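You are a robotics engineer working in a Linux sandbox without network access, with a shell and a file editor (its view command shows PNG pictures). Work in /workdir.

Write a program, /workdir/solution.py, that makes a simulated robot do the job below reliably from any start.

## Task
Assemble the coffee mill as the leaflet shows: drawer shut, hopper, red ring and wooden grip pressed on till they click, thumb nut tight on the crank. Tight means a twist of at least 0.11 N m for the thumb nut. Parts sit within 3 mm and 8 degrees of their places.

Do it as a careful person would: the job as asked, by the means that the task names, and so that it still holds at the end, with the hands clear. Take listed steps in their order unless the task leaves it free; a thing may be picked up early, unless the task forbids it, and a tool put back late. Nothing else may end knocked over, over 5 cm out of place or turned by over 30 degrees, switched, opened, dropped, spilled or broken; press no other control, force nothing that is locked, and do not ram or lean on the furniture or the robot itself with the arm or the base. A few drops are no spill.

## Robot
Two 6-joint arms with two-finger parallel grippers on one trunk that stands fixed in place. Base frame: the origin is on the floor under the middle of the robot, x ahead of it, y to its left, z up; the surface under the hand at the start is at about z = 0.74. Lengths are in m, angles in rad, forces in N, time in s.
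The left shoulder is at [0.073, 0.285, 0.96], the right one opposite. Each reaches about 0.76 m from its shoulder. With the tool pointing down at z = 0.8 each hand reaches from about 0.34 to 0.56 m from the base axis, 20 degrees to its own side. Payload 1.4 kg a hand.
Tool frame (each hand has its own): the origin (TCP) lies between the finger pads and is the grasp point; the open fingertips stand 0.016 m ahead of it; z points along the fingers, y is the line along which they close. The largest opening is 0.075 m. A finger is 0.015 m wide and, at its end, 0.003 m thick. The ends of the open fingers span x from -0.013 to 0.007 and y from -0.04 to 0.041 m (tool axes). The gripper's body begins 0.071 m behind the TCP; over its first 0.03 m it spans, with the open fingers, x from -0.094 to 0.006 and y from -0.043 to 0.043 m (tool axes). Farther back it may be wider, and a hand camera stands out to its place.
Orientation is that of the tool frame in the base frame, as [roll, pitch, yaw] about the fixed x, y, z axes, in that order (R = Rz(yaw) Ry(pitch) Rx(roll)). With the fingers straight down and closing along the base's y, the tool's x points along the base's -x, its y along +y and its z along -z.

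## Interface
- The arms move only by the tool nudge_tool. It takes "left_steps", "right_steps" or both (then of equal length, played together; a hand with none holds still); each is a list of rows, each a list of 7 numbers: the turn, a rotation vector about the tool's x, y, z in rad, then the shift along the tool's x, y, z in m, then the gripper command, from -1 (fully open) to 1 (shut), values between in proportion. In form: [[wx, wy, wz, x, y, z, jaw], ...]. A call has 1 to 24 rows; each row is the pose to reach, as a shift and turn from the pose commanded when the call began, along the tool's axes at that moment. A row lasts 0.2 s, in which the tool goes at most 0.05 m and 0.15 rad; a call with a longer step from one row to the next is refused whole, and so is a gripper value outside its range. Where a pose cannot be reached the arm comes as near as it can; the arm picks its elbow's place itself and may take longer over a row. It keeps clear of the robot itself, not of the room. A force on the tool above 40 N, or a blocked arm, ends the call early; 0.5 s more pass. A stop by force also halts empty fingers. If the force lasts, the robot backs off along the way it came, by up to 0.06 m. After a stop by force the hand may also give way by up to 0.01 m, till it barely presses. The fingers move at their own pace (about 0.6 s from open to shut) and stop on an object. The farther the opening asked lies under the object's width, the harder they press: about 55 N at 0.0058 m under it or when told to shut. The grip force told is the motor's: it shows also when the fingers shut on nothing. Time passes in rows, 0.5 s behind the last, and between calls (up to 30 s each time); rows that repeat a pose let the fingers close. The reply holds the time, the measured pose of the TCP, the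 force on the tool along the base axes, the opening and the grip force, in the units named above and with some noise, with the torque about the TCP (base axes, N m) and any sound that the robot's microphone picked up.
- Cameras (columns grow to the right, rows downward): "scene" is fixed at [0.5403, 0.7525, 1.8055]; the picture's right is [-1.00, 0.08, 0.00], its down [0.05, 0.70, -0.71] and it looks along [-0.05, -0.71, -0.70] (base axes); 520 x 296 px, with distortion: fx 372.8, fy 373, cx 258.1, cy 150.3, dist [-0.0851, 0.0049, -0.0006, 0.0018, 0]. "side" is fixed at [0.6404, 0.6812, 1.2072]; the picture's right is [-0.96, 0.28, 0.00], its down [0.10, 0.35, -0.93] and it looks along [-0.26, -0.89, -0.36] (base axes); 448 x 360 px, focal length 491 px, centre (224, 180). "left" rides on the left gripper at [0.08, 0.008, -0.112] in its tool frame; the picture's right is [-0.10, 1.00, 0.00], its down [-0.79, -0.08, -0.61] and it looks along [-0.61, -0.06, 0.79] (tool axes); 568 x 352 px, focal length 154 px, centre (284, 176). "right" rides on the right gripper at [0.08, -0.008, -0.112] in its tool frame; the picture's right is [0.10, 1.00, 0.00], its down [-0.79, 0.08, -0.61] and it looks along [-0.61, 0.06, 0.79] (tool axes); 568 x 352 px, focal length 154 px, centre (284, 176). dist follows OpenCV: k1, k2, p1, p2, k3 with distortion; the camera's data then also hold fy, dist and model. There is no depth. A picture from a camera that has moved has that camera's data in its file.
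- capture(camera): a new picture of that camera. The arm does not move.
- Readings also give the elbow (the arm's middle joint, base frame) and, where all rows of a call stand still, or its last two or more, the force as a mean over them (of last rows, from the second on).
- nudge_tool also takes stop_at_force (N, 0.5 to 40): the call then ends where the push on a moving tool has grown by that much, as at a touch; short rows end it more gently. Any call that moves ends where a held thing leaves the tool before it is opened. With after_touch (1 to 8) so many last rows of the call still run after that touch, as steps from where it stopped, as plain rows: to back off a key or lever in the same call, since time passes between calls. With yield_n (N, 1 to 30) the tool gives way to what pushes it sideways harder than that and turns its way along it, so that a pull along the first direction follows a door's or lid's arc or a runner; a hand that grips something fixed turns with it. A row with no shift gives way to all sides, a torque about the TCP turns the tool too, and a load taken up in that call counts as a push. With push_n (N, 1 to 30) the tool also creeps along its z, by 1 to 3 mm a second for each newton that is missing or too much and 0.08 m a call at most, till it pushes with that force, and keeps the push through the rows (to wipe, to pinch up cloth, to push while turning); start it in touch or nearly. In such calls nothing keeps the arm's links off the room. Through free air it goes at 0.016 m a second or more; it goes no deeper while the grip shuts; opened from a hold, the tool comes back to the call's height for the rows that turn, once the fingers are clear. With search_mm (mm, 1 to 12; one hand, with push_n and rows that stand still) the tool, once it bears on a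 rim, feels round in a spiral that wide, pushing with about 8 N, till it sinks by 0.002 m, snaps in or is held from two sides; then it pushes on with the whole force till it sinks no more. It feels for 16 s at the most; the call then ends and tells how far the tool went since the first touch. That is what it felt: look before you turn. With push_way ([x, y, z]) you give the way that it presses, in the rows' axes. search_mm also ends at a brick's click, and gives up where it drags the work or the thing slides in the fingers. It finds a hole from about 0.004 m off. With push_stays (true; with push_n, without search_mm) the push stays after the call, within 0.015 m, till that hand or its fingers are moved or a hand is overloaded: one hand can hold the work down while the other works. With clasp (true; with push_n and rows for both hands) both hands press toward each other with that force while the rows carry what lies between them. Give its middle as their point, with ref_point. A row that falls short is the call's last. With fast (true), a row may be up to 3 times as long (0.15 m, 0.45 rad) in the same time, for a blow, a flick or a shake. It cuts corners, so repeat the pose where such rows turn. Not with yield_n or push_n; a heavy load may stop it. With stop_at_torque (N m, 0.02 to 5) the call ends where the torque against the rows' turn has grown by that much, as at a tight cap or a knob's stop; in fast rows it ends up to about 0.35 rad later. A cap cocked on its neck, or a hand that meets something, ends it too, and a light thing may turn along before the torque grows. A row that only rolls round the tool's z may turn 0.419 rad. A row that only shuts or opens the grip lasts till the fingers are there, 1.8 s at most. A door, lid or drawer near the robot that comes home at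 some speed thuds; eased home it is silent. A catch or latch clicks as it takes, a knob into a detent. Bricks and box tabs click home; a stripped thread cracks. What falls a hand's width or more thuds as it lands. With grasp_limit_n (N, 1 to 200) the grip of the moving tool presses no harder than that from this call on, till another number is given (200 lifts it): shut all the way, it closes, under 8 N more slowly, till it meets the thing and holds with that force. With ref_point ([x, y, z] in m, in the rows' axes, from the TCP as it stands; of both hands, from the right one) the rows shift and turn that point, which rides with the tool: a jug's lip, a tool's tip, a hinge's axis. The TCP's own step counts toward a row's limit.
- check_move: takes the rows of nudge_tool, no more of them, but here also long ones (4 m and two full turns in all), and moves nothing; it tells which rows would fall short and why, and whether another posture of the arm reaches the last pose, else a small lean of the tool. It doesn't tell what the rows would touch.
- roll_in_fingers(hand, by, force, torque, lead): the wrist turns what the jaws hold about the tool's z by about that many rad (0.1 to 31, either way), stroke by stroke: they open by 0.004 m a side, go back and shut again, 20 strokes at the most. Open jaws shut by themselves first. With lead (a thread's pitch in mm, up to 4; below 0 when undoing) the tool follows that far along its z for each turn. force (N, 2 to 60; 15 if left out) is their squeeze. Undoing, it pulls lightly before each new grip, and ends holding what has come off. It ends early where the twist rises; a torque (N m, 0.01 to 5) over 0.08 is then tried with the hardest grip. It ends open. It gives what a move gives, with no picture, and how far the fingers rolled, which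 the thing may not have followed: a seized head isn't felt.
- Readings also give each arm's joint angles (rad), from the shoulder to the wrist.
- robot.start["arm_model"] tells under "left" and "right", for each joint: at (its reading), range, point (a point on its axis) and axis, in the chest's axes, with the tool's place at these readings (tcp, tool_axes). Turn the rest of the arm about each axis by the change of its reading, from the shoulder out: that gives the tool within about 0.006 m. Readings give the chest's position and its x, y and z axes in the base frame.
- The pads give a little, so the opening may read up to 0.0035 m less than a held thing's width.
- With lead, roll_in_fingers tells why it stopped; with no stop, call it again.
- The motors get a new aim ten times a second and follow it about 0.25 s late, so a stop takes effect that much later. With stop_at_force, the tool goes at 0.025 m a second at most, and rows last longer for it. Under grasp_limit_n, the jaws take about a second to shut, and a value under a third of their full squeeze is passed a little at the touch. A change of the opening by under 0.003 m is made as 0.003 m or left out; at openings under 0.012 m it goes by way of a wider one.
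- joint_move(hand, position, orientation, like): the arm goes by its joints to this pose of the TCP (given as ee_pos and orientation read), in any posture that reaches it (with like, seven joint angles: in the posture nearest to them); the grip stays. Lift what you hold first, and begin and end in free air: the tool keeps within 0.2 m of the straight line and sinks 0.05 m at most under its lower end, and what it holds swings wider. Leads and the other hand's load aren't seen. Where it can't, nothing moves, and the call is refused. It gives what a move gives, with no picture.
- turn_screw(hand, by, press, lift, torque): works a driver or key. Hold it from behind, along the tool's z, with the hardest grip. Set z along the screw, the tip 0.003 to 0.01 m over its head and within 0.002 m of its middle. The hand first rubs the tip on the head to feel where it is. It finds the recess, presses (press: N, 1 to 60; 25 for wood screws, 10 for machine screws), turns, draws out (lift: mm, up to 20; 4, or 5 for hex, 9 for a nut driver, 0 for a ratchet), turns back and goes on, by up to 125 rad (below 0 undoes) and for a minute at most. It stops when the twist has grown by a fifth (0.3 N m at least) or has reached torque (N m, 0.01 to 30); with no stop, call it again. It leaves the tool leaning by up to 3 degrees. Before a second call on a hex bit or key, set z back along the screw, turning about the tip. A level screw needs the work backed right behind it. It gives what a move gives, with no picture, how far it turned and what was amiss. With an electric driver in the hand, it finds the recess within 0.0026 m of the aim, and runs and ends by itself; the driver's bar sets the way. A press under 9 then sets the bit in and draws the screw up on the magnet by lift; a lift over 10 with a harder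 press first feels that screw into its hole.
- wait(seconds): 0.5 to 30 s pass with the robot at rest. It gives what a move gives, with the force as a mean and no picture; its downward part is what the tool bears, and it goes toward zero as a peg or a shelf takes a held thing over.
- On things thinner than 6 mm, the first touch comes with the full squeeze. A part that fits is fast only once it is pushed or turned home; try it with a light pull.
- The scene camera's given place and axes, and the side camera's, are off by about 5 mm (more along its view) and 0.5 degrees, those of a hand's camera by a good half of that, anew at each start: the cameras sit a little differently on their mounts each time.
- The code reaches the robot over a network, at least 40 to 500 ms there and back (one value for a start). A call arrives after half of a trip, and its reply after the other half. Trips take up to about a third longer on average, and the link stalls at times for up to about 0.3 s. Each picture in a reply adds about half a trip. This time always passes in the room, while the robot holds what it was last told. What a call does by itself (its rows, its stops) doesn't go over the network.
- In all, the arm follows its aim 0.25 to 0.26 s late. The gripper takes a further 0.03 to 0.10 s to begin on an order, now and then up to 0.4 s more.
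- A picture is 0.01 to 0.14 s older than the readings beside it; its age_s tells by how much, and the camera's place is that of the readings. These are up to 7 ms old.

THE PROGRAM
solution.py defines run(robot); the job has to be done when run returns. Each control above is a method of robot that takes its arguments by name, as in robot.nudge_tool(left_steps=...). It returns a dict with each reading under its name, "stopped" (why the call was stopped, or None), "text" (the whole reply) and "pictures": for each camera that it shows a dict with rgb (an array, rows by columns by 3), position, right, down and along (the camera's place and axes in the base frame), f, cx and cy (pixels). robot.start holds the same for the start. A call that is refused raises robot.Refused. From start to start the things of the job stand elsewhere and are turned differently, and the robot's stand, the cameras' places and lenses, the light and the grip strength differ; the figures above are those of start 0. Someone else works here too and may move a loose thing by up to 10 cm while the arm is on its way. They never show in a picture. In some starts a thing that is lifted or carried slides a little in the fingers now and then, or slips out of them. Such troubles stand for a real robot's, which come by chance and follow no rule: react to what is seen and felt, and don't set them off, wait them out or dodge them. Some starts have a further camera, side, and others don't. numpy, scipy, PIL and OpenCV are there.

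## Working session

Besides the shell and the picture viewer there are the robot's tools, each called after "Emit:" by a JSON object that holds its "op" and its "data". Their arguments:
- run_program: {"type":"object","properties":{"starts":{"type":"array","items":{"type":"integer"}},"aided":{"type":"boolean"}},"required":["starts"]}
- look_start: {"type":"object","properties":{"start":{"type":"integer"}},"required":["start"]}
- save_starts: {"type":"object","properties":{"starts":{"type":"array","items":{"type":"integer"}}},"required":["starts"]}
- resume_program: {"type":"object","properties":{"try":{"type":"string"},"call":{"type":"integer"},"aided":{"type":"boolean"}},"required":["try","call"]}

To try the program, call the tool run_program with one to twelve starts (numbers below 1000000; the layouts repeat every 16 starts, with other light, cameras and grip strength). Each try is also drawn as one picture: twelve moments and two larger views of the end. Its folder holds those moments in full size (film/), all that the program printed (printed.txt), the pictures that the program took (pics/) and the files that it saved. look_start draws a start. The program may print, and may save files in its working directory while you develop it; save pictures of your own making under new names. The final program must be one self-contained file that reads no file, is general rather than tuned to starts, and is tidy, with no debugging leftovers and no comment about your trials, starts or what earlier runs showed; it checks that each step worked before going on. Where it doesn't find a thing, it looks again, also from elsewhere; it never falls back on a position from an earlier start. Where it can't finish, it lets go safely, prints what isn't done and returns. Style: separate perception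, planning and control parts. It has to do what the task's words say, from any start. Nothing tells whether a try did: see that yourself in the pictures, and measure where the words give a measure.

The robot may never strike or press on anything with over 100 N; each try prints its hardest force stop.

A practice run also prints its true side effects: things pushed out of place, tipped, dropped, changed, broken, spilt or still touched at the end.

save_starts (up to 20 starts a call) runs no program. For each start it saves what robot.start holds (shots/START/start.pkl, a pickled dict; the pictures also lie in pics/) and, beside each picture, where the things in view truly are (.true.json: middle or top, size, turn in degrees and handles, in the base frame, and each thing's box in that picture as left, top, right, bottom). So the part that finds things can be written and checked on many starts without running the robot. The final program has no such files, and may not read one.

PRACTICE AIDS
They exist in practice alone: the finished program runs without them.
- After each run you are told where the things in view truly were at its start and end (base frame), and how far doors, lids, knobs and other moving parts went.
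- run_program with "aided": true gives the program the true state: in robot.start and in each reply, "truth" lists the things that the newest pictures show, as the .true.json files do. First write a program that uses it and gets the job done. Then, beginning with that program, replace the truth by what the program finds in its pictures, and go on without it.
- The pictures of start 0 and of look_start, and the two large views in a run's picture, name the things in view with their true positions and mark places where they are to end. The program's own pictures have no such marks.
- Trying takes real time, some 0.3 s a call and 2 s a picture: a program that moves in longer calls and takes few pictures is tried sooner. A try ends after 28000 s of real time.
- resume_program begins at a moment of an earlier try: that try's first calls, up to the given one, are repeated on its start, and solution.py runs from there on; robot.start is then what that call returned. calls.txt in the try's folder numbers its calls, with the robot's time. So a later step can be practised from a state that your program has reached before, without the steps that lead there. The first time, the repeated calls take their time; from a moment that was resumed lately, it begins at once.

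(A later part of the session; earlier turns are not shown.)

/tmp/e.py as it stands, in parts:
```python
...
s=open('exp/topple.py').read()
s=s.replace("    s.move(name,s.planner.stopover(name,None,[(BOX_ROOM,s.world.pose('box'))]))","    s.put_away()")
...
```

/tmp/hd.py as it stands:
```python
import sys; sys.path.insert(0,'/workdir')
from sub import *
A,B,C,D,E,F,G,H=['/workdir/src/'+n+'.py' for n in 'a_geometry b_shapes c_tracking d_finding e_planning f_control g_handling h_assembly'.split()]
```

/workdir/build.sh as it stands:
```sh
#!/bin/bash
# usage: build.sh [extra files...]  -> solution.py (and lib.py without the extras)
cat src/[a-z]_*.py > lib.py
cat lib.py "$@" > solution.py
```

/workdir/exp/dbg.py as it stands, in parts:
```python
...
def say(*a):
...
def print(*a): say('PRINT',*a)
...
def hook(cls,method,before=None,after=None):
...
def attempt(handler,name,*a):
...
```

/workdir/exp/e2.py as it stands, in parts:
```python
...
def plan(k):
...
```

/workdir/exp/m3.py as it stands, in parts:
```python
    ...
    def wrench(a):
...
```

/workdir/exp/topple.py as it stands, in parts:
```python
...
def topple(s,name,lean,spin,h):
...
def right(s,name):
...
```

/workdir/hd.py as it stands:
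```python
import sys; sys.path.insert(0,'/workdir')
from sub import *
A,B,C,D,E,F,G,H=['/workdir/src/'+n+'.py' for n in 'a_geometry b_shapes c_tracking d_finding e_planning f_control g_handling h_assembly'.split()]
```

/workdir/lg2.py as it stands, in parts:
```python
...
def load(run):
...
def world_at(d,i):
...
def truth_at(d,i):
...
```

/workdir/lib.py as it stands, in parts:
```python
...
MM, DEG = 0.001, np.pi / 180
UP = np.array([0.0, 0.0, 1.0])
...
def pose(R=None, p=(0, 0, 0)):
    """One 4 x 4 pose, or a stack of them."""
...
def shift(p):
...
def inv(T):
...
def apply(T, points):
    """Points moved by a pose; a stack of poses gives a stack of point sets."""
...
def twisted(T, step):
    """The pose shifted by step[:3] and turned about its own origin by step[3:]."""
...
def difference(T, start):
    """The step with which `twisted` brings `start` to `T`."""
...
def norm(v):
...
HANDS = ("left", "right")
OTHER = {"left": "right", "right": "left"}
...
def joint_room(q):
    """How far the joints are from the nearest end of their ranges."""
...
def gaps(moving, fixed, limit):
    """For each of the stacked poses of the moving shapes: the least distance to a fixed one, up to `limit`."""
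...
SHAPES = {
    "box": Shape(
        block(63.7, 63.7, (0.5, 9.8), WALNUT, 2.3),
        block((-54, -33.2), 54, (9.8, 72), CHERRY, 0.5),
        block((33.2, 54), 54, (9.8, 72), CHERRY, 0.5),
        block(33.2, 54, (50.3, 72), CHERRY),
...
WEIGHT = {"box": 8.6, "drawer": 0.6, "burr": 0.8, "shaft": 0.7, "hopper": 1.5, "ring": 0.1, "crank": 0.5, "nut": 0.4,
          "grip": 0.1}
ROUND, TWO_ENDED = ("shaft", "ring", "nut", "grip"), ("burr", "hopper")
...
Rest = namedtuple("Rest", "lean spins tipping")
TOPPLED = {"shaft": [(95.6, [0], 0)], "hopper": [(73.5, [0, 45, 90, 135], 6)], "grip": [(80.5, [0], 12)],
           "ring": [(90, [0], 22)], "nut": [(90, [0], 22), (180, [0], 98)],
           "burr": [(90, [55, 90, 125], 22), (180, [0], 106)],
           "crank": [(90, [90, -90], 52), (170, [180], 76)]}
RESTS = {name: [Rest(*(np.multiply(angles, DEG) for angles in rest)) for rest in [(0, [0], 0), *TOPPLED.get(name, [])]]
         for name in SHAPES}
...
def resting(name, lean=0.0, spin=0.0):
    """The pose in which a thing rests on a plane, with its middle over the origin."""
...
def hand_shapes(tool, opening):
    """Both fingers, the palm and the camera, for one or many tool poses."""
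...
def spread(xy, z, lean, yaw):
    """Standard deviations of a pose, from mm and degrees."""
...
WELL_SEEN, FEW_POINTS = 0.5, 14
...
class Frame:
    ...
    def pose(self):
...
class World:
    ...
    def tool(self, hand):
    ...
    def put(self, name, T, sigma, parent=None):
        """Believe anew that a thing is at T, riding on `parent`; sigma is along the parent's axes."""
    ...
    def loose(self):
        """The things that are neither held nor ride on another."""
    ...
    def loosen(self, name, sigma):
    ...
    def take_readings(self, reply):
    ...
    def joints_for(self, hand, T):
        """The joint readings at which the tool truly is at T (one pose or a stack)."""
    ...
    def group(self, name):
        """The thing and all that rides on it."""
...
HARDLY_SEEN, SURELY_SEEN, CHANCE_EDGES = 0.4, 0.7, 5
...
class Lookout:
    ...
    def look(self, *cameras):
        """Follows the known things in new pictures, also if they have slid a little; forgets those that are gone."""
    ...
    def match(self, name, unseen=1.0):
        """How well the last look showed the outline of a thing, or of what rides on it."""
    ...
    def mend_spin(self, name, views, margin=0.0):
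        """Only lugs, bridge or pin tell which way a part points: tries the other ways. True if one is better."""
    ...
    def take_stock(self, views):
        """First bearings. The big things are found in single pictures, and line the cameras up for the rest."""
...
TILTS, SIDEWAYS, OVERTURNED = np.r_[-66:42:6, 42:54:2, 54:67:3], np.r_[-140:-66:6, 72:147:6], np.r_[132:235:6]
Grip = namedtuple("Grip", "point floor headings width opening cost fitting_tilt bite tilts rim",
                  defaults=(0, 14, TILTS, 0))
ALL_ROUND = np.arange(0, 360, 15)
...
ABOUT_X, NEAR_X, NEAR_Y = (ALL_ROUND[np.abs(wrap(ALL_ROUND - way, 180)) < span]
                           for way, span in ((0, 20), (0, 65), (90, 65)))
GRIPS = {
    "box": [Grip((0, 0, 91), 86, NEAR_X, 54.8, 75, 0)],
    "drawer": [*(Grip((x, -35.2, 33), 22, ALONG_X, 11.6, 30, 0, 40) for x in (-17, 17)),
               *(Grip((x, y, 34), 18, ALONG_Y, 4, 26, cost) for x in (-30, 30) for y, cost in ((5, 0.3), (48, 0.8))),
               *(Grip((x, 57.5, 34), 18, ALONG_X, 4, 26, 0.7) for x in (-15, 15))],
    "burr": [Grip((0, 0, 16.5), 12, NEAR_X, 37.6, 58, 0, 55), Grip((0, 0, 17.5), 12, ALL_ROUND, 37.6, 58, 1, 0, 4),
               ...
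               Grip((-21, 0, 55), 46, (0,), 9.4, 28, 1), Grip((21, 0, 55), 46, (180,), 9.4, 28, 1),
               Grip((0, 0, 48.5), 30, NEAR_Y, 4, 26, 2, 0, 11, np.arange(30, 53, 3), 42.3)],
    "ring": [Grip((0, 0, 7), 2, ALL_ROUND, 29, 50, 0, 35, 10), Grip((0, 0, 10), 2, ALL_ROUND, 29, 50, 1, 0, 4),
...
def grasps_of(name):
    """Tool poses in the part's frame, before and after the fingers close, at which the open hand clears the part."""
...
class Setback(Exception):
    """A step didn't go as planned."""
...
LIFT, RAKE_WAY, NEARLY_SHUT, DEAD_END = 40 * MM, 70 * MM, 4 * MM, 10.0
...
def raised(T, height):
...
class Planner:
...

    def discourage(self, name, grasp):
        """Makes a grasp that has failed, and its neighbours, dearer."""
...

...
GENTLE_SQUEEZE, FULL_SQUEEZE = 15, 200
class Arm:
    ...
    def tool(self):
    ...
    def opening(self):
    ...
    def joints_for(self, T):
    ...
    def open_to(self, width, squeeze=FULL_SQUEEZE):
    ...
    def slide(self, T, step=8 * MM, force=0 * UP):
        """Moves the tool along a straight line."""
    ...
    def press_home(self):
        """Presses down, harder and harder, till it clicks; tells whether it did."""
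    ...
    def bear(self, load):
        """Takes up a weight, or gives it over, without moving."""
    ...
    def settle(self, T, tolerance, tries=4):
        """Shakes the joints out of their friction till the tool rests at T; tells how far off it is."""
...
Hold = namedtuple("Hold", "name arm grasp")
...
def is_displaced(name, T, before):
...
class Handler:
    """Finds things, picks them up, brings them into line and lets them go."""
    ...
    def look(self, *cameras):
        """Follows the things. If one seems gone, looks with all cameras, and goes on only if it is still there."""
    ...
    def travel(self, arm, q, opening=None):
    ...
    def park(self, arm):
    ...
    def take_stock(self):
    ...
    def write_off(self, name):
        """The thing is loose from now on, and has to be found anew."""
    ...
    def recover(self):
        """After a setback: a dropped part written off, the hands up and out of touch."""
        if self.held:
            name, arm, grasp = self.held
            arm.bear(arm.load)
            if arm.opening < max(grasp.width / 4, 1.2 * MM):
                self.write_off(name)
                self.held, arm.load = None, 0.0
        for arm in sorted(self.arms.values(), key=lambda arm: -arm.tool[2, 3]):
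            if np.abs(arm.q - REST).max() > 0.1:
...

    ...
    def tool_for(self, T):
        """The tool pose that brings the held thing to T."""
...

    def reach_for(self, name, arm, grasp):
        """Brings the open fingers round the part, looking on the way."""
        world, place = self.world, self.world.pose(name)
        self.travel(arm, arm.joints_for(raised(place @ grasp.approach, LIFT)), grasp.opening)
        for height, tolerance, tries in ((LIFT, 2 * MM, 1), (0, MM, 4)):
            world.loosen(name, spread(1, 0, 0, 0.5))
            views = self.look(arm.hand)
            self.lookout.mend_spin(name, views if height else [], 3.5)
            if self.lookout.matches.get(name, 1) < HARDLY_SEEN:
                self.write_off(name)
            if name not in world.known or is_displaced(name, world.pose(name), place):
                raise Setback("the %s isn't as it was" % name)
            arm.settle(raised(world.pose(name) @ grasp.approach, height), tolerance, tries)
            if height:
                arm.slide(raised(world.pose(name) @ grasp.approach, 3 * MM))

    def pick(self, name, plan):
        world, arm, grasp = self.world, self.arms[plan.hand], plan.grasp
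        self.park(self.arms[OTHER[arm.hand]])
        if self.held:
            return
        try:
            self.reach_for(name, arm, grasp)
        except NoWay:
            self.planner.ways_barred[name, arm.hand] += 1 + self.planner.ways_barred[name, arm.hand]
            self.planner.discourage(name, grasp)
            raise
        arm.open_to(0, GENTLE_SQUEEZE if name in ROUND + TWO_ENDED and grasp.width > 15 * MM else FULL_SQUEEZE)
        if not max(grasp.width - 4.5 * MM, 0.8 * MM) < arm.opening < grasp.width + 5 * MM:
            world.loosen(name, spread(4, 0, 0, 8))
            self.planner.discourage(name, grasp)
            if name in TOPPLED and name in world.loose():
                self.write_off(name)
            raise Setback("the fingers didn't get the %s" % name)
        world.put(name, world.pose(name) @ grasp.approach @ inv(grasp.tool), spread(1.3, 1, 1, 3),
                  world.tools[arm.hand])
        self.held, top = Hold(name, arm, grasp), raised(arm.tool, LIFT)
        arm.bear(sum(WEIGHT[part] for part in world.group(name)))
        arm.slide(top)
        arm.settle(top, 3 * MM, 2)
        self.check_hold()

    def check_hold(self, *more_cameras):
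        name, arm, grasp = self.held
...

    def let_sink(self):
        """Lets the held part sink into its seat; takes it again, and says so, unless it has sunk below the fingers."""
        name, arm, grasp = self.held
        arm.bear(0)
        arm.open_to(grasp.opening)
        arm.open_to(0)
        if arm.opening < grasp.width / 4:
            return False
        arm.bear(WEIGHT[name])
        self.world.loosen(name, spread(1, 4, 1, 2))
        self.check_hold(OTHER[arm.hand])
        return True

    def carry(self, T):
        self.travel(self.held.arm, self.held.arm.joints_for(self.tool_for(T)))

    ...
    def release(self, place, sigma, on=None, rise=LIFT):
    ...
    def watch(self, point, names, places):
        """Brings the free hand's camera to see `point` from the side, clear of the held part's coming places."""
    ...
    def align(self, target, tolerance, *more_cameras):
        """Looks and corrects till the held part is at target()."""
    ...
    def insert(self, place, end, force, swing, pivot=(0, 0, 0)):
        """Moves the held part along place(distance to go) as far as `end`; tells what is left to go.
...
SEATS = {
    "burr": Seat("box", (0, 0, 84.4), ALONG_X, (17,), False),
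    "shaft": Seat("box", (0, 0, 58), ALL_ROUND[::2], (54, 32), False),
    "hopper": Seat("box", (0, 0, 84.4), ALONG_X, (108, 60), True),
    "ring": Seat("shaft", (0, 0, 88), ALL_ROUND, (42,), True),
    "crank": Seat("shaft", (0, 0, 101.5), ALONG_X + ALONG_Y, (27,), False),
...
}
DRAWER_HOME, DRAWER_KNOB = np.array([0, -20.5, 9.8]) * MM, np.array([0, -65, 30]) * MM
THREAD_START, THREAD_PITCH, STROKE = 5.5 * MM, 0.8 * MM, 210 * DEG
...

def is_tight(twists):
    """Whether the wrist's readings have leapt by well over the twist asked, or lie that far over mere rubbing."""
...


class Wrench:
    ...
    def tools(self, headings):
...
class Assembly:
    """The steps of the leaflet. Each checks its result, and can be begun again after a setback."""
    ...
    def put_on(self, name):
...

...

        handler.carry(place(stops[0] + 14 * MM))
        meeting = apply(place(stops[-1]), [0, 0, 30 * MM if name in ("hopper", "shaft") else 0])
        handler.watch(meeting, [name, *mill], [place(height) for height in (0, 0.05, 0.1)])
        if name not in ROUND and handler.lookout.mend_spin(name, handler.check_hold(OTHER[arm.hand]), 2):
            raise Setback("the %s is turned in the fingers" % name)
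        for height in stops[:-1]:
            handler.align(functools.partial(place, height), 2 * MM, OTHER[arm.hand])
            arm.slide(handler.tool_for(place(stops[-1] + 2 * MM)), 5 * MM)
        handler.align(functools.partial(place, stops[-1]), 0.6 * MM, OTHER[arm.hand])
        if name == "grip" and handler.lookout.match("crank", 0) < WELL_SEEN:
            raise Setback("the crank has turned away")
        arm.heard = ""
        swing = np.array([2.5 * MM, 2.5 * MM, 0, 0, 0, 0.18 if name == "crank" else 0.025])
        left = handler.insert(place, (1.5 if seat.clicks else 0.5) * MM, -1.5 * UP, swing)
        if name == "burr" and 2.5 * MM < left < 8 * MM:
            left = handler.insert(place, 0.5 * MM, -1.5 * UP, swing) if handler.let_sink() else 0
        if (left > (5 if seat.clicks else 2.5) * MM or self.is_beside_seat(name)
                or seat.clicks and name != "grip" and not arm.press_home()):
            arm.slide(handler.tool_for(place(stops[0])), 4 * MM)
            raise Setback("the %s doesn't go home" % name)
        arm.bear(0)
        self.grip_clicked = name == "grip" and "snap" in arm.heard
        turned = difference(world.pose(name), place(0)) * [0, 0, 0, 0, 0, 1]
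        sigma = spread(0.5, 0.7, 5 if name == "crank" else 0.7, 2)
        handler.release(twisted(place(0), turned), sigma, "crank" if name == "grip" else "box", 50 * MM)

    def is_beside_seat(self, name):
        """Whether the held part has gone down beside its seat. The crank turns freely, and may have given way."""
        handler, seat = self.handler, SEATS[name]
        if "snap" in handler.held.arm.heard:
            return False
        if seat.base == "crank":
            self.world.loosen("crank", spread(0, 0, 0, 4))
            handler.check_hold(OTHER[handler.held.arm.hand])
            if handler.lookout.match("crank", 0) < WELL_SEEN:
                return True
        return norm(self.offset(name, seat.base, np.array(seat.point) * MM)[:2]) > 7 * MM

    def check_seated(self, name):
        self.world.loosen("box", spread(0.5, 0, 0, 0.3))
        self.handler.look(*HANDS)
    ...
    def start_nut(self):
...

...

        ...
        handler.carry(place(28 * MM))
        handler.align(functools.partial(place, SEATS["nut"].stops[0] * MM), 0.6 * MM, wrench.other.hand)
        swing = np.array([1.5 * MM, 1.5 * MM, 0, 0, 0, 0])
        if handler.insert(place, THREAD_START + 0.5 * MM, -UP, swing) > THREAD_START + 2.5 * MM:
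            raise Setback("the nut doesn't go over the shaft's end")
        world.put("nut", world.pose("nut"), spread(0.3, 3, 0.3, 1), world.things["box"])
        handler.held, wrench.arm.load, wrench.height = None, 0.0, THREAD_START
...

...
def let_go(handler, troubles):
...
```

View /workdir/v/m.png

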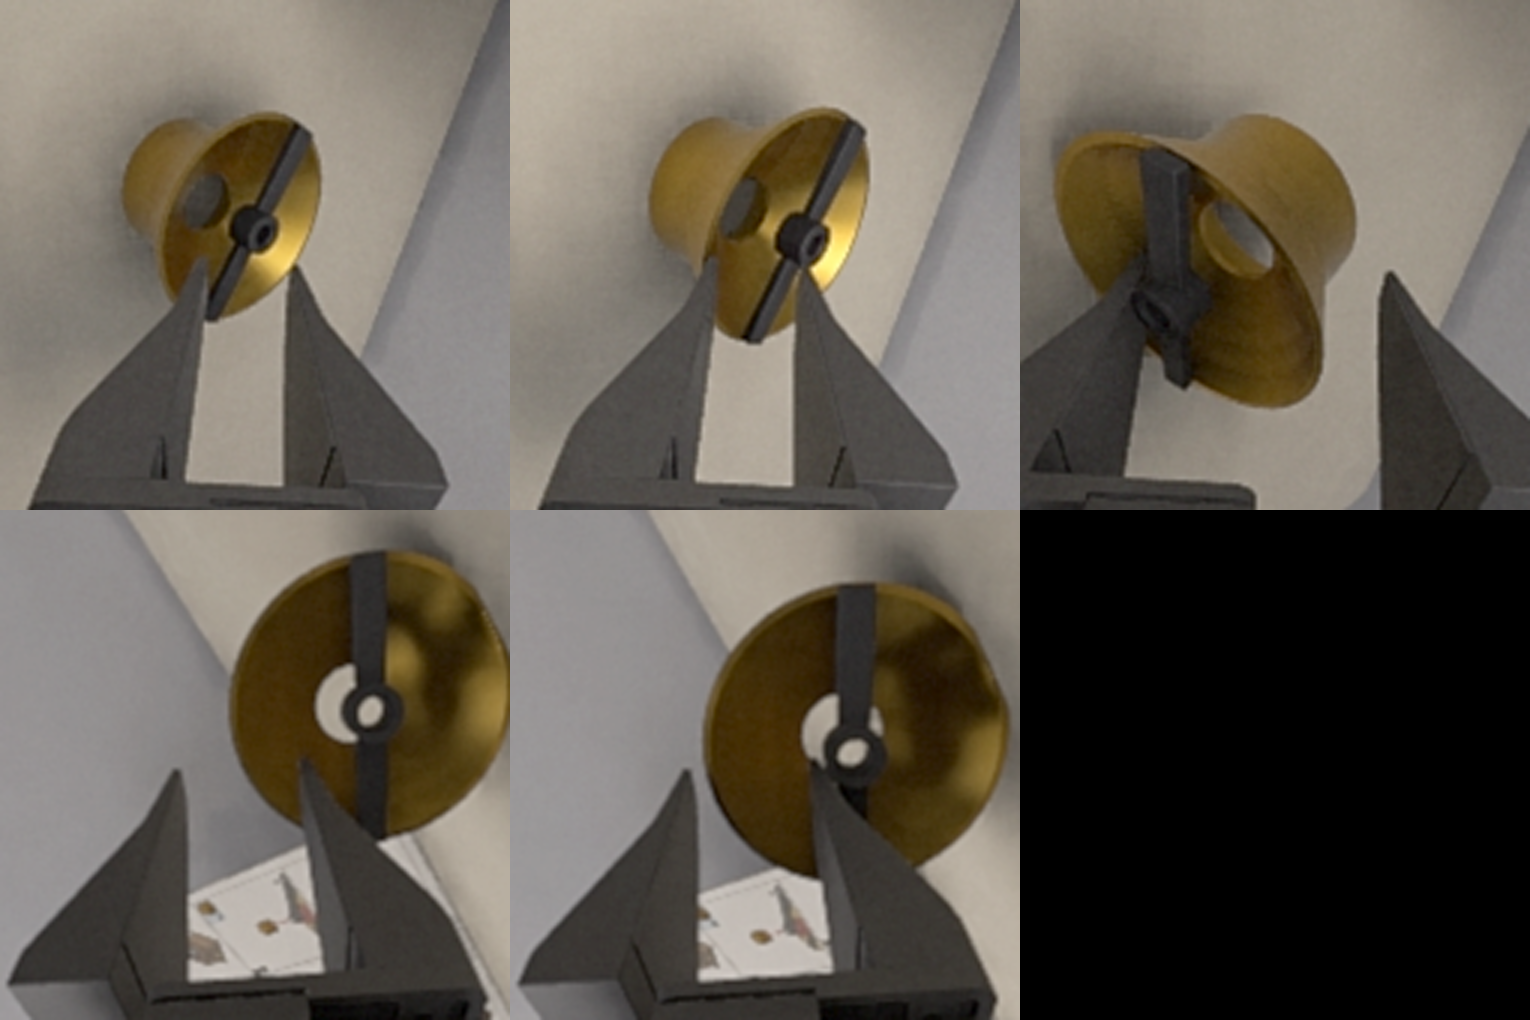

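```bash
cd /workdir && grep -l "PICK hopper right.*width 4 from \[7" runs/0[234]*/out.txt; cat lg2.py | head -50; cat pc.py
```

```text
runs/020_start3/out.txt
runs/026_start3/out.txt
runs/027_start35/out.txt
runs/036_start19/out.txt
runs/040_start51/out.txt
import pickle,cv2,numpy as np
from tp import *
from mont import mont
np.set_printoptions(precision=2,suppress=True,linewidth=200)
def load(run):
    import glob
    d=pickle.load(open(glob.glob(f'runs/{run}/log.pkl')[0],'rb')); return d
def picture(d,i):
    (c,p),=d['log'][i]['reply']['pictures'].items()
    return c,{**p,'rgb':cv2.imdecode(p['rgb'],1)}
def view(d,i): return View(*picture(d,i),([d['start']]+[l['reply'] for l in d['log'][:i] if l['call']!='capture'])[-1])
def caps(d): return [i for i,l in enumerate(d['log']) if l['call']=='capture']
def world_at(d,i):
    w=World(d['start']); s=d['log'][i]['world']
    for f,(p,v) in zip(w.frames,s['frames']): f.parent=None if p is None else w.frames[p]; f.value=v
    n=len(s['cov']); w.cov[:n,:n]=s['cov']; w.known=set(s['known']); w.opening=dict(s['opening'])
    for h in HANDS: w.links[h].q=s['q'][h]
    return w
def crop(v,w,centre,half=45,scale=4,draw=False,gamma=.6):
    v.pose=w.cameras[v.camera].pose
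    c=v.project(np.array([centre]))[0]
    up=v.project(np.array([centre])+[0,0,.01])[0]-c; a=np.degrees(np.arctan2(up[0],-up[1]))
    M=cv2.getRotationMatrix2D(tuple(map(float,c)),float(a),scale); M[:,2]+=half*scale-c
    im=cv2.warpAffine((255*np.clip(v.image[...,::-1]/255,0,1)**gamma).astype(np.uint8),M,(int(2*half*scale),)*2,flags=cv2.INTER_CUBIC)
    if draw:
        bodies=w.thing_bodies()+w.robot_bodies(v.camera)
        line=outline(v,bodies,[k for k,b in enumerate(bodies) if b.frame])
        if len(line.pixels):
          off,cl=find_edges(v,line,np.full(len(line.pixels),2.5)); f=lambda p:tuple((M[:,:2]@p+M[:,2]).round().astype(int))
          for p,n,o,c in zip(line.pixels,line.normals,off,cl):
            if draw>1 and c>.15: cv2.line(im,f(p),f(p+n*o*3),(0,0,255))
            cv2.circle(im,f(p),1 if scale>3 else 0,(0,255,0) if c>.15 else (255,0,0),-1)
    return im
def truth_at(d,i):
    t={}
    for l in [dict(reply=d['start'])]+d['log'][:i+1]: t.update({NAMES[x['name']]:x for x in l['reply'].get('truth') or []})
    return t
def strip(run,calls,name,half=45,scale=3,draw=0,out='v/a.png',cols=4,point=None):
    d=load(run) if isinstance(run,str) else run; ims=[];lab=[]
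    for i in calls:
        if d['log'][i]['call']!='capture': continue
        w=world_at(d,i); v=view(d,i); t=truth_at(d,i)
        c=point if point is not None else t[name]['centre'] if name in t else apply(w.pose(name),SHAPES[name].middle)
        ims.append(crop(v,w,np.array(c),half,scale,draw)); lab.append('%d %s'%(i+1,v.camera))
    mont(ims,out,cols,labels=lab)
def full_world(d,i):
    w=world_at(d,i); w.table=np.unpackbits(d['table'])[:w.table.size].reshape(w.table.shape)>0
    w.fixtures=[Body(LEAFLET,T,None) for T in d['fix']]; w.readings=view(d,i).readings
    return w
def groups(d,first=28):
import sys
from lg2 import *
d=load(sys.argv[1]); a,b=int(sys.argv[2]),int(sys.argv[3]); names=sys.argv[4].split(',')
for i in range(a-1,b):
    l=d['log'][i]
    if l['call']=='capture': print(i+1,'cap',l['args']['camera']); continue
    r=l['reply']; t=truth_at(d,i); h=[k for k in l['args'] if k.endswith('steps')][0][:-6]
    T=read_pose(r,h)
    print(i+1,h[0],len(l['args'][h+'_steps']),(T[:3,3]*1e3-[0,0,740]).round(0),'yaw %.0f w %.1f'%(yaw_of(T)/DEG,r[h+'_grip_width']*1e3),'F',np.round(r[h+'_wrist_force']),' | '.join('%s %s %.0f/%s'%(n[:3],(np.array(t[n]['centre'])*1e3-[0,0,740]).round(0),t[n]['yaw'],t[n]['tilt']) for n in names))
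```

```bash
cd /workdir && cat > t44.py <<'EOF'
import sys
from lg2 import *
np.set_printoptions(precision=1,suppress=True)
for run in ('026_start3','027_start35','036_start19','040_start51'):
    L=open(f'runs/{run}/out.txt').read().split('\n')
    a=[int(l.split()[0]) for l in L if 'PICK hopper right' in l and 'width 4 from [7' in l][0]
    try: d=load(run)
    except Exception as e: print(run,'no log'); continue
    print(run); w=None
    for i in range(a,a+20):
        l=d['log'][i]; t=truth_at(d,i)['hopper']
        if l['call']=='capture':
            try: w=world_at(d,i)
            except Exception as e: print(e)
            continue
        if 'right_steps' not in l['args'] or w is None: continue
        w.take_readings(l['reply']); T=w.tool('right'); H=w.pose('hopper')
        tip=apply(inv(H)@T,[0,0,.016])*1e3
        print(i+1,len(l['args']['right_steps']),'tip r %.1f z %.1f az %.0f'%(norm(tip[:2]),tip[2],np.degrees(np.arctan2(tip[1],tip[0]))),'tilt %.0f'%np.degrees(np.arccos(-T[2,2])),'w %.1f'%(w.opening['right']*1e3),'room %.2f'%joint_room(w.links['right'].q),np.array(t['centre'])*1e3,t['yaw'],t['tilt'])
EOF
python t44.py
```

```text
026_start3 no log
027_start35 no log
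036_start19 no log
040_start51
220 15 tip r 38.4 z 78.3 az 149 tilt 45 w 26.0 room 0.27 [759. -63. 770.] 65.0 0
221 5 tip r 32.0 z 61.2 az 155 tilt 47 w 26.0 room 0.27 [759. -63. 770.] 65.0 0
223 15 tip r 27.8 z 59.2 az 155 tilt 48 w 26.0 room 0.26 [759. -63. 770.] 66.0 0
224 15 tip r 28.1 z 58.2 az 156 tilt 47 w 25.9 room 0.26 [759. -63. 771.] 66.0 0
225 15 tip r 28.7 z 57.7 az 155 tilt 48 w 25.9 room 0.26 [758. -63. 771.] 66.0 1
226 15 tip r 28.5 z 57.2 az 157 tilt 48 w 25.8 room 0.26 [758. -63. 771.] 66.0 0
227 2 tip r 34.3 z 45.7 az 153 tilt 46 w 0.0 room 0.26 [758. -63. 770.] 66.0 0
228 2 tip r 28.6 z 53.7 az 154 tilt 47 w 19.7 room 0.26 [758. -63. 771.] 67.0 1
229 13 tip r 39.6 z 119.6 az 149 tilt 43 w 20.0 room 0.13 [748. -67. 770.] 66.0 0
231 2 tip r 39.9 z 121.3 az 149 tilt 43 w 74.9 room 0.13 [748. -67. 770.] 66.0 0
```

```bash
cd /workdir && cat > t45.py <<'EOF'
from lib import *
for name in GRIPS:
    g=grasps_of(name)
    for rest in RESTS[name]:
        out={}
        for spin in rest.spins:
            P=resting(name,rest.lean,spin); T=P@g.approach
            ok=(T[:,2,2]<-np.cos(70*DEG))
            v=np.min([gaps(hand_shapes(raised(T,h),g.opening),[(SHAPES[name],P)],3*MM) for h in np.arange(4,41,4)*MM],0)
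            b=np.min([gaps(hand_shapes(T@shift([0,0,-h]),g.opening),[(SHAPES[name],P)],3*MM) for h in np.arange(4,41,4)*MM],0)
            for w,c,vv,bb in zip(g.width[ok],g.cost[ok].round(0),v[ok],b[ok]):
                o=out.setdefault(round(w*1e3,1),[0,0,0,0]); o[0]+=1; o[1]+=vv<0; o[2]+=vv<1.2*MM; o[3]+=bb<1.2*MM
        print(name,round(rest.lean/DEG),{float(k):list(map(int,v)) for k,v in out.items()})
EOF
python t45.py; grep -n "def gaps" -A28 src/a_geometry.py; grep -n "WELL_SEEN =\|WELL_SEEN," src/*.py | head -3
```

```text
box 0 {54.8: [480, 0, 0, 0]}
drawer 0 {11.6: [24, 0, 0, 0], 4.0: [112, 0, 0, 2]}
burr 0 {37.6: [1236, 0, 0, 0], 51.2: [2, 0, 0, 0]}
burr 90 {37.6: [1429, 637, 735, 0], 51.2: [78, 0, 36, 0]}
burr 180 {37.6: [522, 0, 0, 0], 51.2: [22, 0, 0, 0]}
shaft 0 {8.0: [936, 0, 0, 0]}
shaft 96 {8.0: [323, 48, 48, 0]}
hopper 0 {17.4: [228, 0, 0, 0], 9.4: [50, 0, 0, 0], 4.0: [280, 144, 216, 0]}
hopper 74 {17.4: [389, 335, 366, 0], 9.4: [72, 59, 65, 0], 4.0: [512, 88, 177, 0]}
ring 0 {29.0: [1398, 0, 0, 0]}
ring 90 {29.0: [434, 136, 136, 0]}
crank 0 {18.6: [58, 0, 0, 0], 11.4: [242, 0, 0, 8]}
crank 90 {11.4: [24, 24, 24, 0], 4.9: [32, 0, 0, 0]}
crank 170 {11.4: [36, 0, 0, 0]}
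nut 0 {23.4: [1398, 0, 0, 0]}
nut 90 {23.4: [513, 104, 160, 0]}
nut 180 {23.4: [498, 0, 0, 0]}
grip 0 {29.8: [1398, 0, 0, 0]}
grip 80 {29.8: [514, 176, 184, 0]}
346:def gaps(moving, fixed, limit):
347-    """For each of the stacked poses of the moving shapes: the least distance to a fixed one, up to `limit`."""
348-    least = np.full(len(moving[0][1]), limit)
349-    for a, poses in moving:
350-        middles = apply(poses, a.middle[None])
351-        for b, T, *_ in fixed:
352-            near = np.flatnonzero((norm(middles[:, 0] - apply(T, b.middle)) < a.radius + b.radius + limit)
353-                                  & (least > 0))
354-            if len(near):
355-                near = near[b.gap_to(apply(inv(T), middles[near]), a.radius + limit) < a.radius + limit]
356-            for some in batches(near, 100):
357-                a_in_b = inv(T) @ poses[some]
358-                least[some] = np.min([least[some], b.gap_to(apply(a_in_b, a.feelers), limit),
359-                                      a.gap_to(apply(inv(a_in_b), b.feelers), limit)], axis=0)
360-    return least
361-
362-
363-def cast(bodies, eye, rays):
364-    """For unit rays from the eye: distance, material and list index of the nearest body."""
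365-    depth = np.full(len(rays), np.inf)
366-    material, owner = np.full(len(rays), TABLE), np.full(len(rays), -1)
367-    for k, (shape, T, *_) in enumerate(bodies):
368-        to = apply(T, shape.middle) - eye
369-        near = np.flatnonzero(to @ to - np.maximum(rays @ to, 0) ** 2 < shape.radius ** 2)
370-        if not len(near):
371-            continue
372-        e, d = (eye - T[:3, 3]) @ T[:3, :3], rays[near] @ T[:3, :3]
373-        for solid, (middle, radius) in zip(shape.shaded if abs(T[2, 2]) > 0.9 else shape.solids, shape.balls):
374-            to = middle - e
src/c_tracking.py:181:WELL_SEEN, FEW_POINTS = 0.5, 14
```

```bash
cd /workdir && python - <<'EOF'
from hd import *
sub(E,'''    def discourage(self, name, grasp):''','''    def way_in(self, name, grasp):
        """The direction from which the open hand comes to a grasp: from above if the part allows, else from behind."""
        place = self.world.pose(name)
        above = raised(place @ grasp.approach, np.linspace(0, LIFT, 11))
        is_free = gaps(hand_shapes(above, grasp.opening), [(SHAPES[name], place)], 3 * MM).min() > MM
        return UP if is_free else -above[0, :3, 2]

    def discourage(self, name, grasp):''')
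sub(E,'''               Grip((0, 0, 48.5), 30, NEAR_Y, 4, 26, 2, 0, 11, np.arange(30, 53, 3), 42.3)],''',
'''               Grip((0, 0, 48.5), 30, NEAR_Y, 4, 26, 2, 0, 11, np.arange(30, 53, 3), 42.3),
               Grip((0, 0, 10), -99, ALL_ROUND, 60.5, 75, 2, 0, 8, OVERTURNED)],''')
sub(B,'''TOPPLED = {"shaft": [(95.6, [0], 0)], "hopper": [(73.5, [0, 45, 90, 135], 6)], "grip": [(80.5, [0], 12)],
           "ring": [(90, [0], 22)], "nut": [(90, [0], 22), (180, [0], 98)],
''','''TOPPLED = {"shaft": [(95.6, [0], 0)], "grip": [(80.5, [0], 12)], "ring": [(90, [0], 22)],
           "hopper": [(73.5, [0, 45, 90, 135], 6), (180, [0], 92)], "nut": [(90, [0], 22), (180, [0], 98)],
''')
between(G,'''    def reach_for(self, name, arm, grasp):''','''    def check_hold(self''','''    def reach_for(self, name, arm, grasp):
        """Brings the open fingers round the part, looking on the way."""
        world, place, way = self.world, self.world.pose(name), self.planner.way_in(name, grasp)

        def before(distance):
            return shift(distance * way) @ world.pose(name) @ grasp.approach

        self.travel(arm, arm.joints_for(before(LIFT)), grasp.opening)
        for distance, tolerance, tries in ((LIFT, 2 * MM, 1), (0, MM, 4)):
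            world.loosen(name, spread(1, 0, 0, 0.5))
            views = self.look(arm.hand)
            self.lookout.mend_spin(name, views if distance else [], 3.5)
            if self.lookout.matches.get(name, 1) < HARDLY_SEEN:
                self.write_off(name)
            if name not in world.known or is_displaced(name, world.pose(name), place):
                raise Setback("the %s isn't as it was" % name)
            arm.settle(before(distance), tolerance, tries)
            if distance:
                arm.slide(before(3 * MM))

    def take(self, name, arm, grasp):
        """Grips a loose part where it is."""
        world = self.world
        try:
            self.reach_for(name, arm, grasp)
        except NoWay:
            self.planner.ways_barred[name, arm.hand] += 1 + self.planner.ways_barred[name, arm.hand]
            self.planner.discourage(name, grasp)
            raise
        arm.open_to(0, GENTLE_SQUEEZE if name in ROUND + TWO_ENDED and grasp.width > 15 * MM else FULL_SQUEEZE)
        if not max(grasp.width - 4.5 * MM, 0.8 * MM) < arm.opening < grasp.width + 5 * MM:
            world.loosen(name, spread(4, 0, 0, 8))
            self.planner.discourage(name, grasp)
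            if name in TOPPLED and name in world.loose():
                self.write_off(name)
            raise Setback("the fingers didn't get the %s" % name)
        world.put(name, world.pose(name) @ grasp.approach @ inv(grasp.tool), spread(1.3, 1, 1, 3),
                  world.tools[arm.hand])
        self.held = Hold(name, arm, grasp)

    def pick(self, name, plan):
        arm = self.arms[plan.hand]
        self.park(self.arms[OTHER[arm.hand]])
        if not self.held:
            self.take(name, arm, plan.grasp)
            self.lift()

    def lift(self):
        name, arm, _ = self.held
        top = raised(arm.tool, LIFT)
        arm.bear(sum(WEIGHT[part] for part in self.world.group(name)))
        arm.slide(top)
        arm.settle(top, 3 * MM, 2)
        self.check_hold()

    def has_dropped(self):
        """Gives the fingers time to close, and tells whether they have lost what they held."""
        _, arm, grasp = self.held
        arm.bear(arm.load)
        return arm.opening < max(grasp.width / 4, 1.2 * MM)

''')
sub(G,'''        if self.held:
            name, arm, grasp = self.held
            arm.bear(arm.load)
            if arm.opening < max(grasp.width / 4, 1.2 * MM):
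                self.write_off(name)
                self.held, arm.load = None, 0.0
''','''        if self.held and self.has_dropped():
            name, arm, _ = self.held
            self.write_off(name)
            self.held, arm.load = None, 0.0
''')
between(G,'''    def let_sink(self):''','''    def carry(self''','''    def let_sink(self):
        """Lets the held part sink into its seat where the fingers can't follow, and takes it again."""
        name, arm, grasp = self.held
        arm.bear(0)
        arm.open_to(grasp.opening)
        arm.open_to(0)
        arm.bear(WEIGHT[name])
        self.world.loosen(name, spread(1, 4, 1, 2))
        self.check_hold(OTHER[arm.hand])

''')
between(H,'''        handler.carry(place(stops[0] + 14 * MM))''','''    def is_beside_seat''','''        handler.carry(place(stops[0] + 14 * MM))
        meeting = apply(place(stops[-1]), [0, 0, 30 * MM if name in ("hopper", "shaft") else 0])
        handler.watch(meeting, [name, *mill], [place(height) for height in (0, 0.05, 0.1)])
        with self.over_seat(name, place(0)):
            self.lower(name, place)
        arm.bear(0)
        self.grip_clicked = name == "grip" and "snap" in arm.heard
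        turned = difference(world.pose(name), place(0)) * [0, 0, 0, 0, 0, 1]
        sigma = spread(0.5, 0.7, 5 if name == "crank" else 0.7, 2)
        handler.release(twisted(place(0), turned), sigma, carrier_of(name), 50 * MM)

    def lower(self, name, place):
        """Brings the held part down along place(height) till it is home."""
        handler, seat = self.handler, SEATS[name]
        arm, stops = handler.held.arm, np.array(seat.stops) * MM
        if name not in ROUND and handler.lookout.mend_spin(name, handler.check_hold(OTHER[arm.hand]), 2):
            raise Setback("the %s is turned in the fingers" % name)
        for height in stops[:-1]:
            handler.align(functools.partial(place, height), 2 * MM, OTHER[arm.hand])
            arm.slide(handler.tool_for(place(stops[-1] + 2 * MM)), 5 * MM)
        handler.align(functools.partial(place, stops[-1]), 0.6 * MM, OTHER[arm.hand])
        if name == "grip" and handler.lookout.match("crank", 0) < WELL_SEEN:
            raise Setback("the crank has turned away")
        arm.heard = ""
        swing = np.array([2.5 * MM, 2.5 * MM, 0, 0, 0, 0.18 if name == "crank" else 0.025])
        left = handler.insert(place, (1.5 if seat.clicks else 0.5) * MM, -1.5 * UP, swing)
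        if name == "burr" and 2.5 * MM < left < 8 * MM:
            handler.let_sink()
            left = handler.insert(place, 0.5 * MM, -1.5 * UP, swing)
        if (left > (5 if seat.clicks else 2.5) * MM or self.is_beside_seat(name)
                or name in PRESSED_FROM_ABOVE and not arm.press_home()):
            arm.slide(handler.tool_for(place(stops[0])), 4 * MM)
            raise Setback("the %s doesn't go home" % name)

    @contextlib.contextmanager
    def over_seat(self, name, seated):
        """A part that leaves the fingers over its seat may fall onto it. If it isn't home there, it is taken again."""
        handler, world = self.handler, self.world
        try:
            yield
        except Setback:
            if handler.has_dropped():
                _, arm, grasp = handler.held
                arm.bear(0)
                handler.release(seated, spread(1, 4, 3, 6), carrier_of(name), 50 * MM)
                handler.look(*HANDS)
                height = (world.pose(name) - seated)[2, 3]
                if handler.lookout.matches.get(name, 0) < SURELY_SEEN or height < -3 * MM:
                    handler.write_off(name)
                elif name in PRESSED_FROM_ABOVE or height > (6 if SEATS[name].clicks else 2.5) * MM:
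                    world.put(name, world.pose(name), spread(1, 1, 1, 2))
                    handler.take(name, arm, grasp)
                    handler.lift()
            raise

''')
sub(H,'''DRAWER_HOME, DRAWER_KNOB =''','''PRESSED_FROM_ABOVE = ("hopper", "ring")
DRAWER_HOME, DRAWER_KNOB =''')
sub(H,'''def is_tight(twists):''','''def carrier_of(name):
    """The thing that a fitted part moves with."""
    return "crank" if name == "grip" else "box"


def is_tight(twists):''')
sub(H,'''        handler.align(functools.partial(place, SEATS["nut"].stops[0] * MM), 0.6 * MM, wrench.other.hand)
        swing = np.array([1.5 * MM, 1.5 * MM, 0, 0, 0, 0])
        if handler.insert(place, THREAD_START + 0.5 * MM, -UP, swing) > THREAD_START + 2.5 * MM:
            raise Setback("the nut doesn't go over the shaft's end")
''','''        with self.over_seat("nut", place(THREAD_START)):
            handler.align(functools.partial(place, SEATS["nut"].stops[0] * MM), 0.6 * MM, wrench.other.hand)
            swing = np.array([1.5 * MM, 1.5 * MM, 0, 0, 0, 0])
            if handler.insert(place, THREAD_START + 0.5 * MM, -UP, swing) > THREAD_START + 2.5 * MM:
                raise Setback("the nut doesn't go over the shaft's end")
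''')
EOF
awk 'length>120' src/*.py; ./build.sh && python -c "import solution" && python t45.py | grep hopper; sed -n 1,60p dry.py | cut -c1-200
```

```text
hopper 0 {17.4: [228, 0, 0, 0], 9.4: [50, 0, 0, 0], 4.0: [280, 144, 216, 0]}
hopper 74 {17.4: [389, 335, 366, 0], 9.4: [72, 59, 65, 0], 4.0: [512, 88, 177, 0], 60.5: [108, 48, 48, 0]}
hopper 180 {60.5: [432, 0, 0, 0]}
import sys,pickle,numpy as np
import solution as S
from tp import start_poses
class Fake:
    Refused=RuntimeError
    def __init__(s,n):
        s.start=pickle.load(open(f'shots/{n%16}/start.pkl','rb')); s.state={k:v for k,v in s.start.items() if k!='pictures'}; s.state.update(text='',stopped=None)
        s.cmd={h:S.read_pose(s.start,h) for h in S.HANDS}; s.width=.02
    def nudge_tool(s,**k):
        for h in S.HANDS:
            if h+'_steps' in k:
                r=k[h+'_steps'][-1]; T=s.cmd[h]=s.cmd[h]@S.pose(S.rot_exp(r[:3]),r[3:6])
                s.state.update({h+'_ee_pos':T[:3,3],h+'_orientation':S.Rotation.from_matrix(T[:3,:3]).as_euler('xyz'),h+'_grip_width':.0375*(1-r[6]) if r[6]<1 else s.width})
        return dict(s.state)
n=int(sys.argv[1]); fake=Fake(n)
def stock(s,*a):
    w=s.world
    for nm,T in start_poses(n%16).items():
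        if nm in S.SHAPES: w.put(nm,T,S.spread(1,1,1,1))
    w.put('shaft',w.pose('shaft'),S.spread(1,1,1,1),w.things['stand'])
    import os
    f=f'v/world{n%16+16}.pkl'
    if os.path.exists(f):
        d=pickle.load(open(f,'rb')); w.table=d['table']; w.fixtures=[S.Body(S.LEAFLET,T,None) for T in d['fix']]
S.Lookout.mend_spin=lambda *a:False; S.Lookout.take_stock=stock; S.Lookout.shoot=lambda *a:[]; S.Lookout.look=lambda *a:[]; S.STIFFNESS*=1e4; S.FRICTION_LAG*=1e-3
S.hook(S.Handler,'pick',before=lambda s,nm,p:setattr(fake,'width',p.grasp.width))
S.hook(S.Assembly,'shut_drawer',before=lambda s:setattr(fake,'width',0))
S.Wrench.twist=lambda s:1
def fc(s,dr=(0,)):
    T=s.world.pose('crank'); d=(s.backstop-T)[:2,3]; a=np.arctan2(d[1],d[0])+(.2 if s.other.hand=='left' else .37)
    if 'grip' in s.world.group('box'): a=S.yaw_of(s.world.pose('box'))
    s.world.put('crank',S.pose(S.rot_z(a)@S.rot_y(dr[-1]),T[:3,3]),np.ones(6),s.world.things['box']); s.handler.lookout.matches={'crank':1}; return a
S.Arm.press_home=lambda s:True
def pb(s,t,*a): fake.width=t; s.other.heard='snap'
S.hook(S.Wrench,'pinch',before=pb)
S.Wrench.find_crank=fc
S._out.append(open(f'v/dry{n}.txt','w')); S.Spy.dump=lambda s:S.say('cpu',S.time.process_time())
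S.run(fake)
```

```bash
cd /workdir && cat > exp/x13.py <<'EOF'
def _run(robot):
    troubles=(Setback,robot.Refused); s=Handler(robot); a=Assembly(s); s.take_stock()
    attempt(s,'stand','box',a.stand_box,troubles)
    name='hopper'
    if norm(s.world.pose(name)[:2,3])>.7: attempt(s,'right '+name,name,lambda: right(s,name),troubles)
    for lean,spin,h in [(76,0,0),(168,None,0)]: attempt(s,'topple',name,lambda: topple(s,name,lean,spin,h),troubles)
    attempt(s,'right '+name,name,lambda: right(s,name),troubles)
    let_go(s,troubles)
hook(Planner,'way_in',after=lambda s,r,n,g: r[2]<1 and say('  BEHIND',n,r))
EOF
./build.sh exp/dbg.py exp/topple.py exp/x13.py && python -c "import solution" && echo ok
```

```text
ok
```

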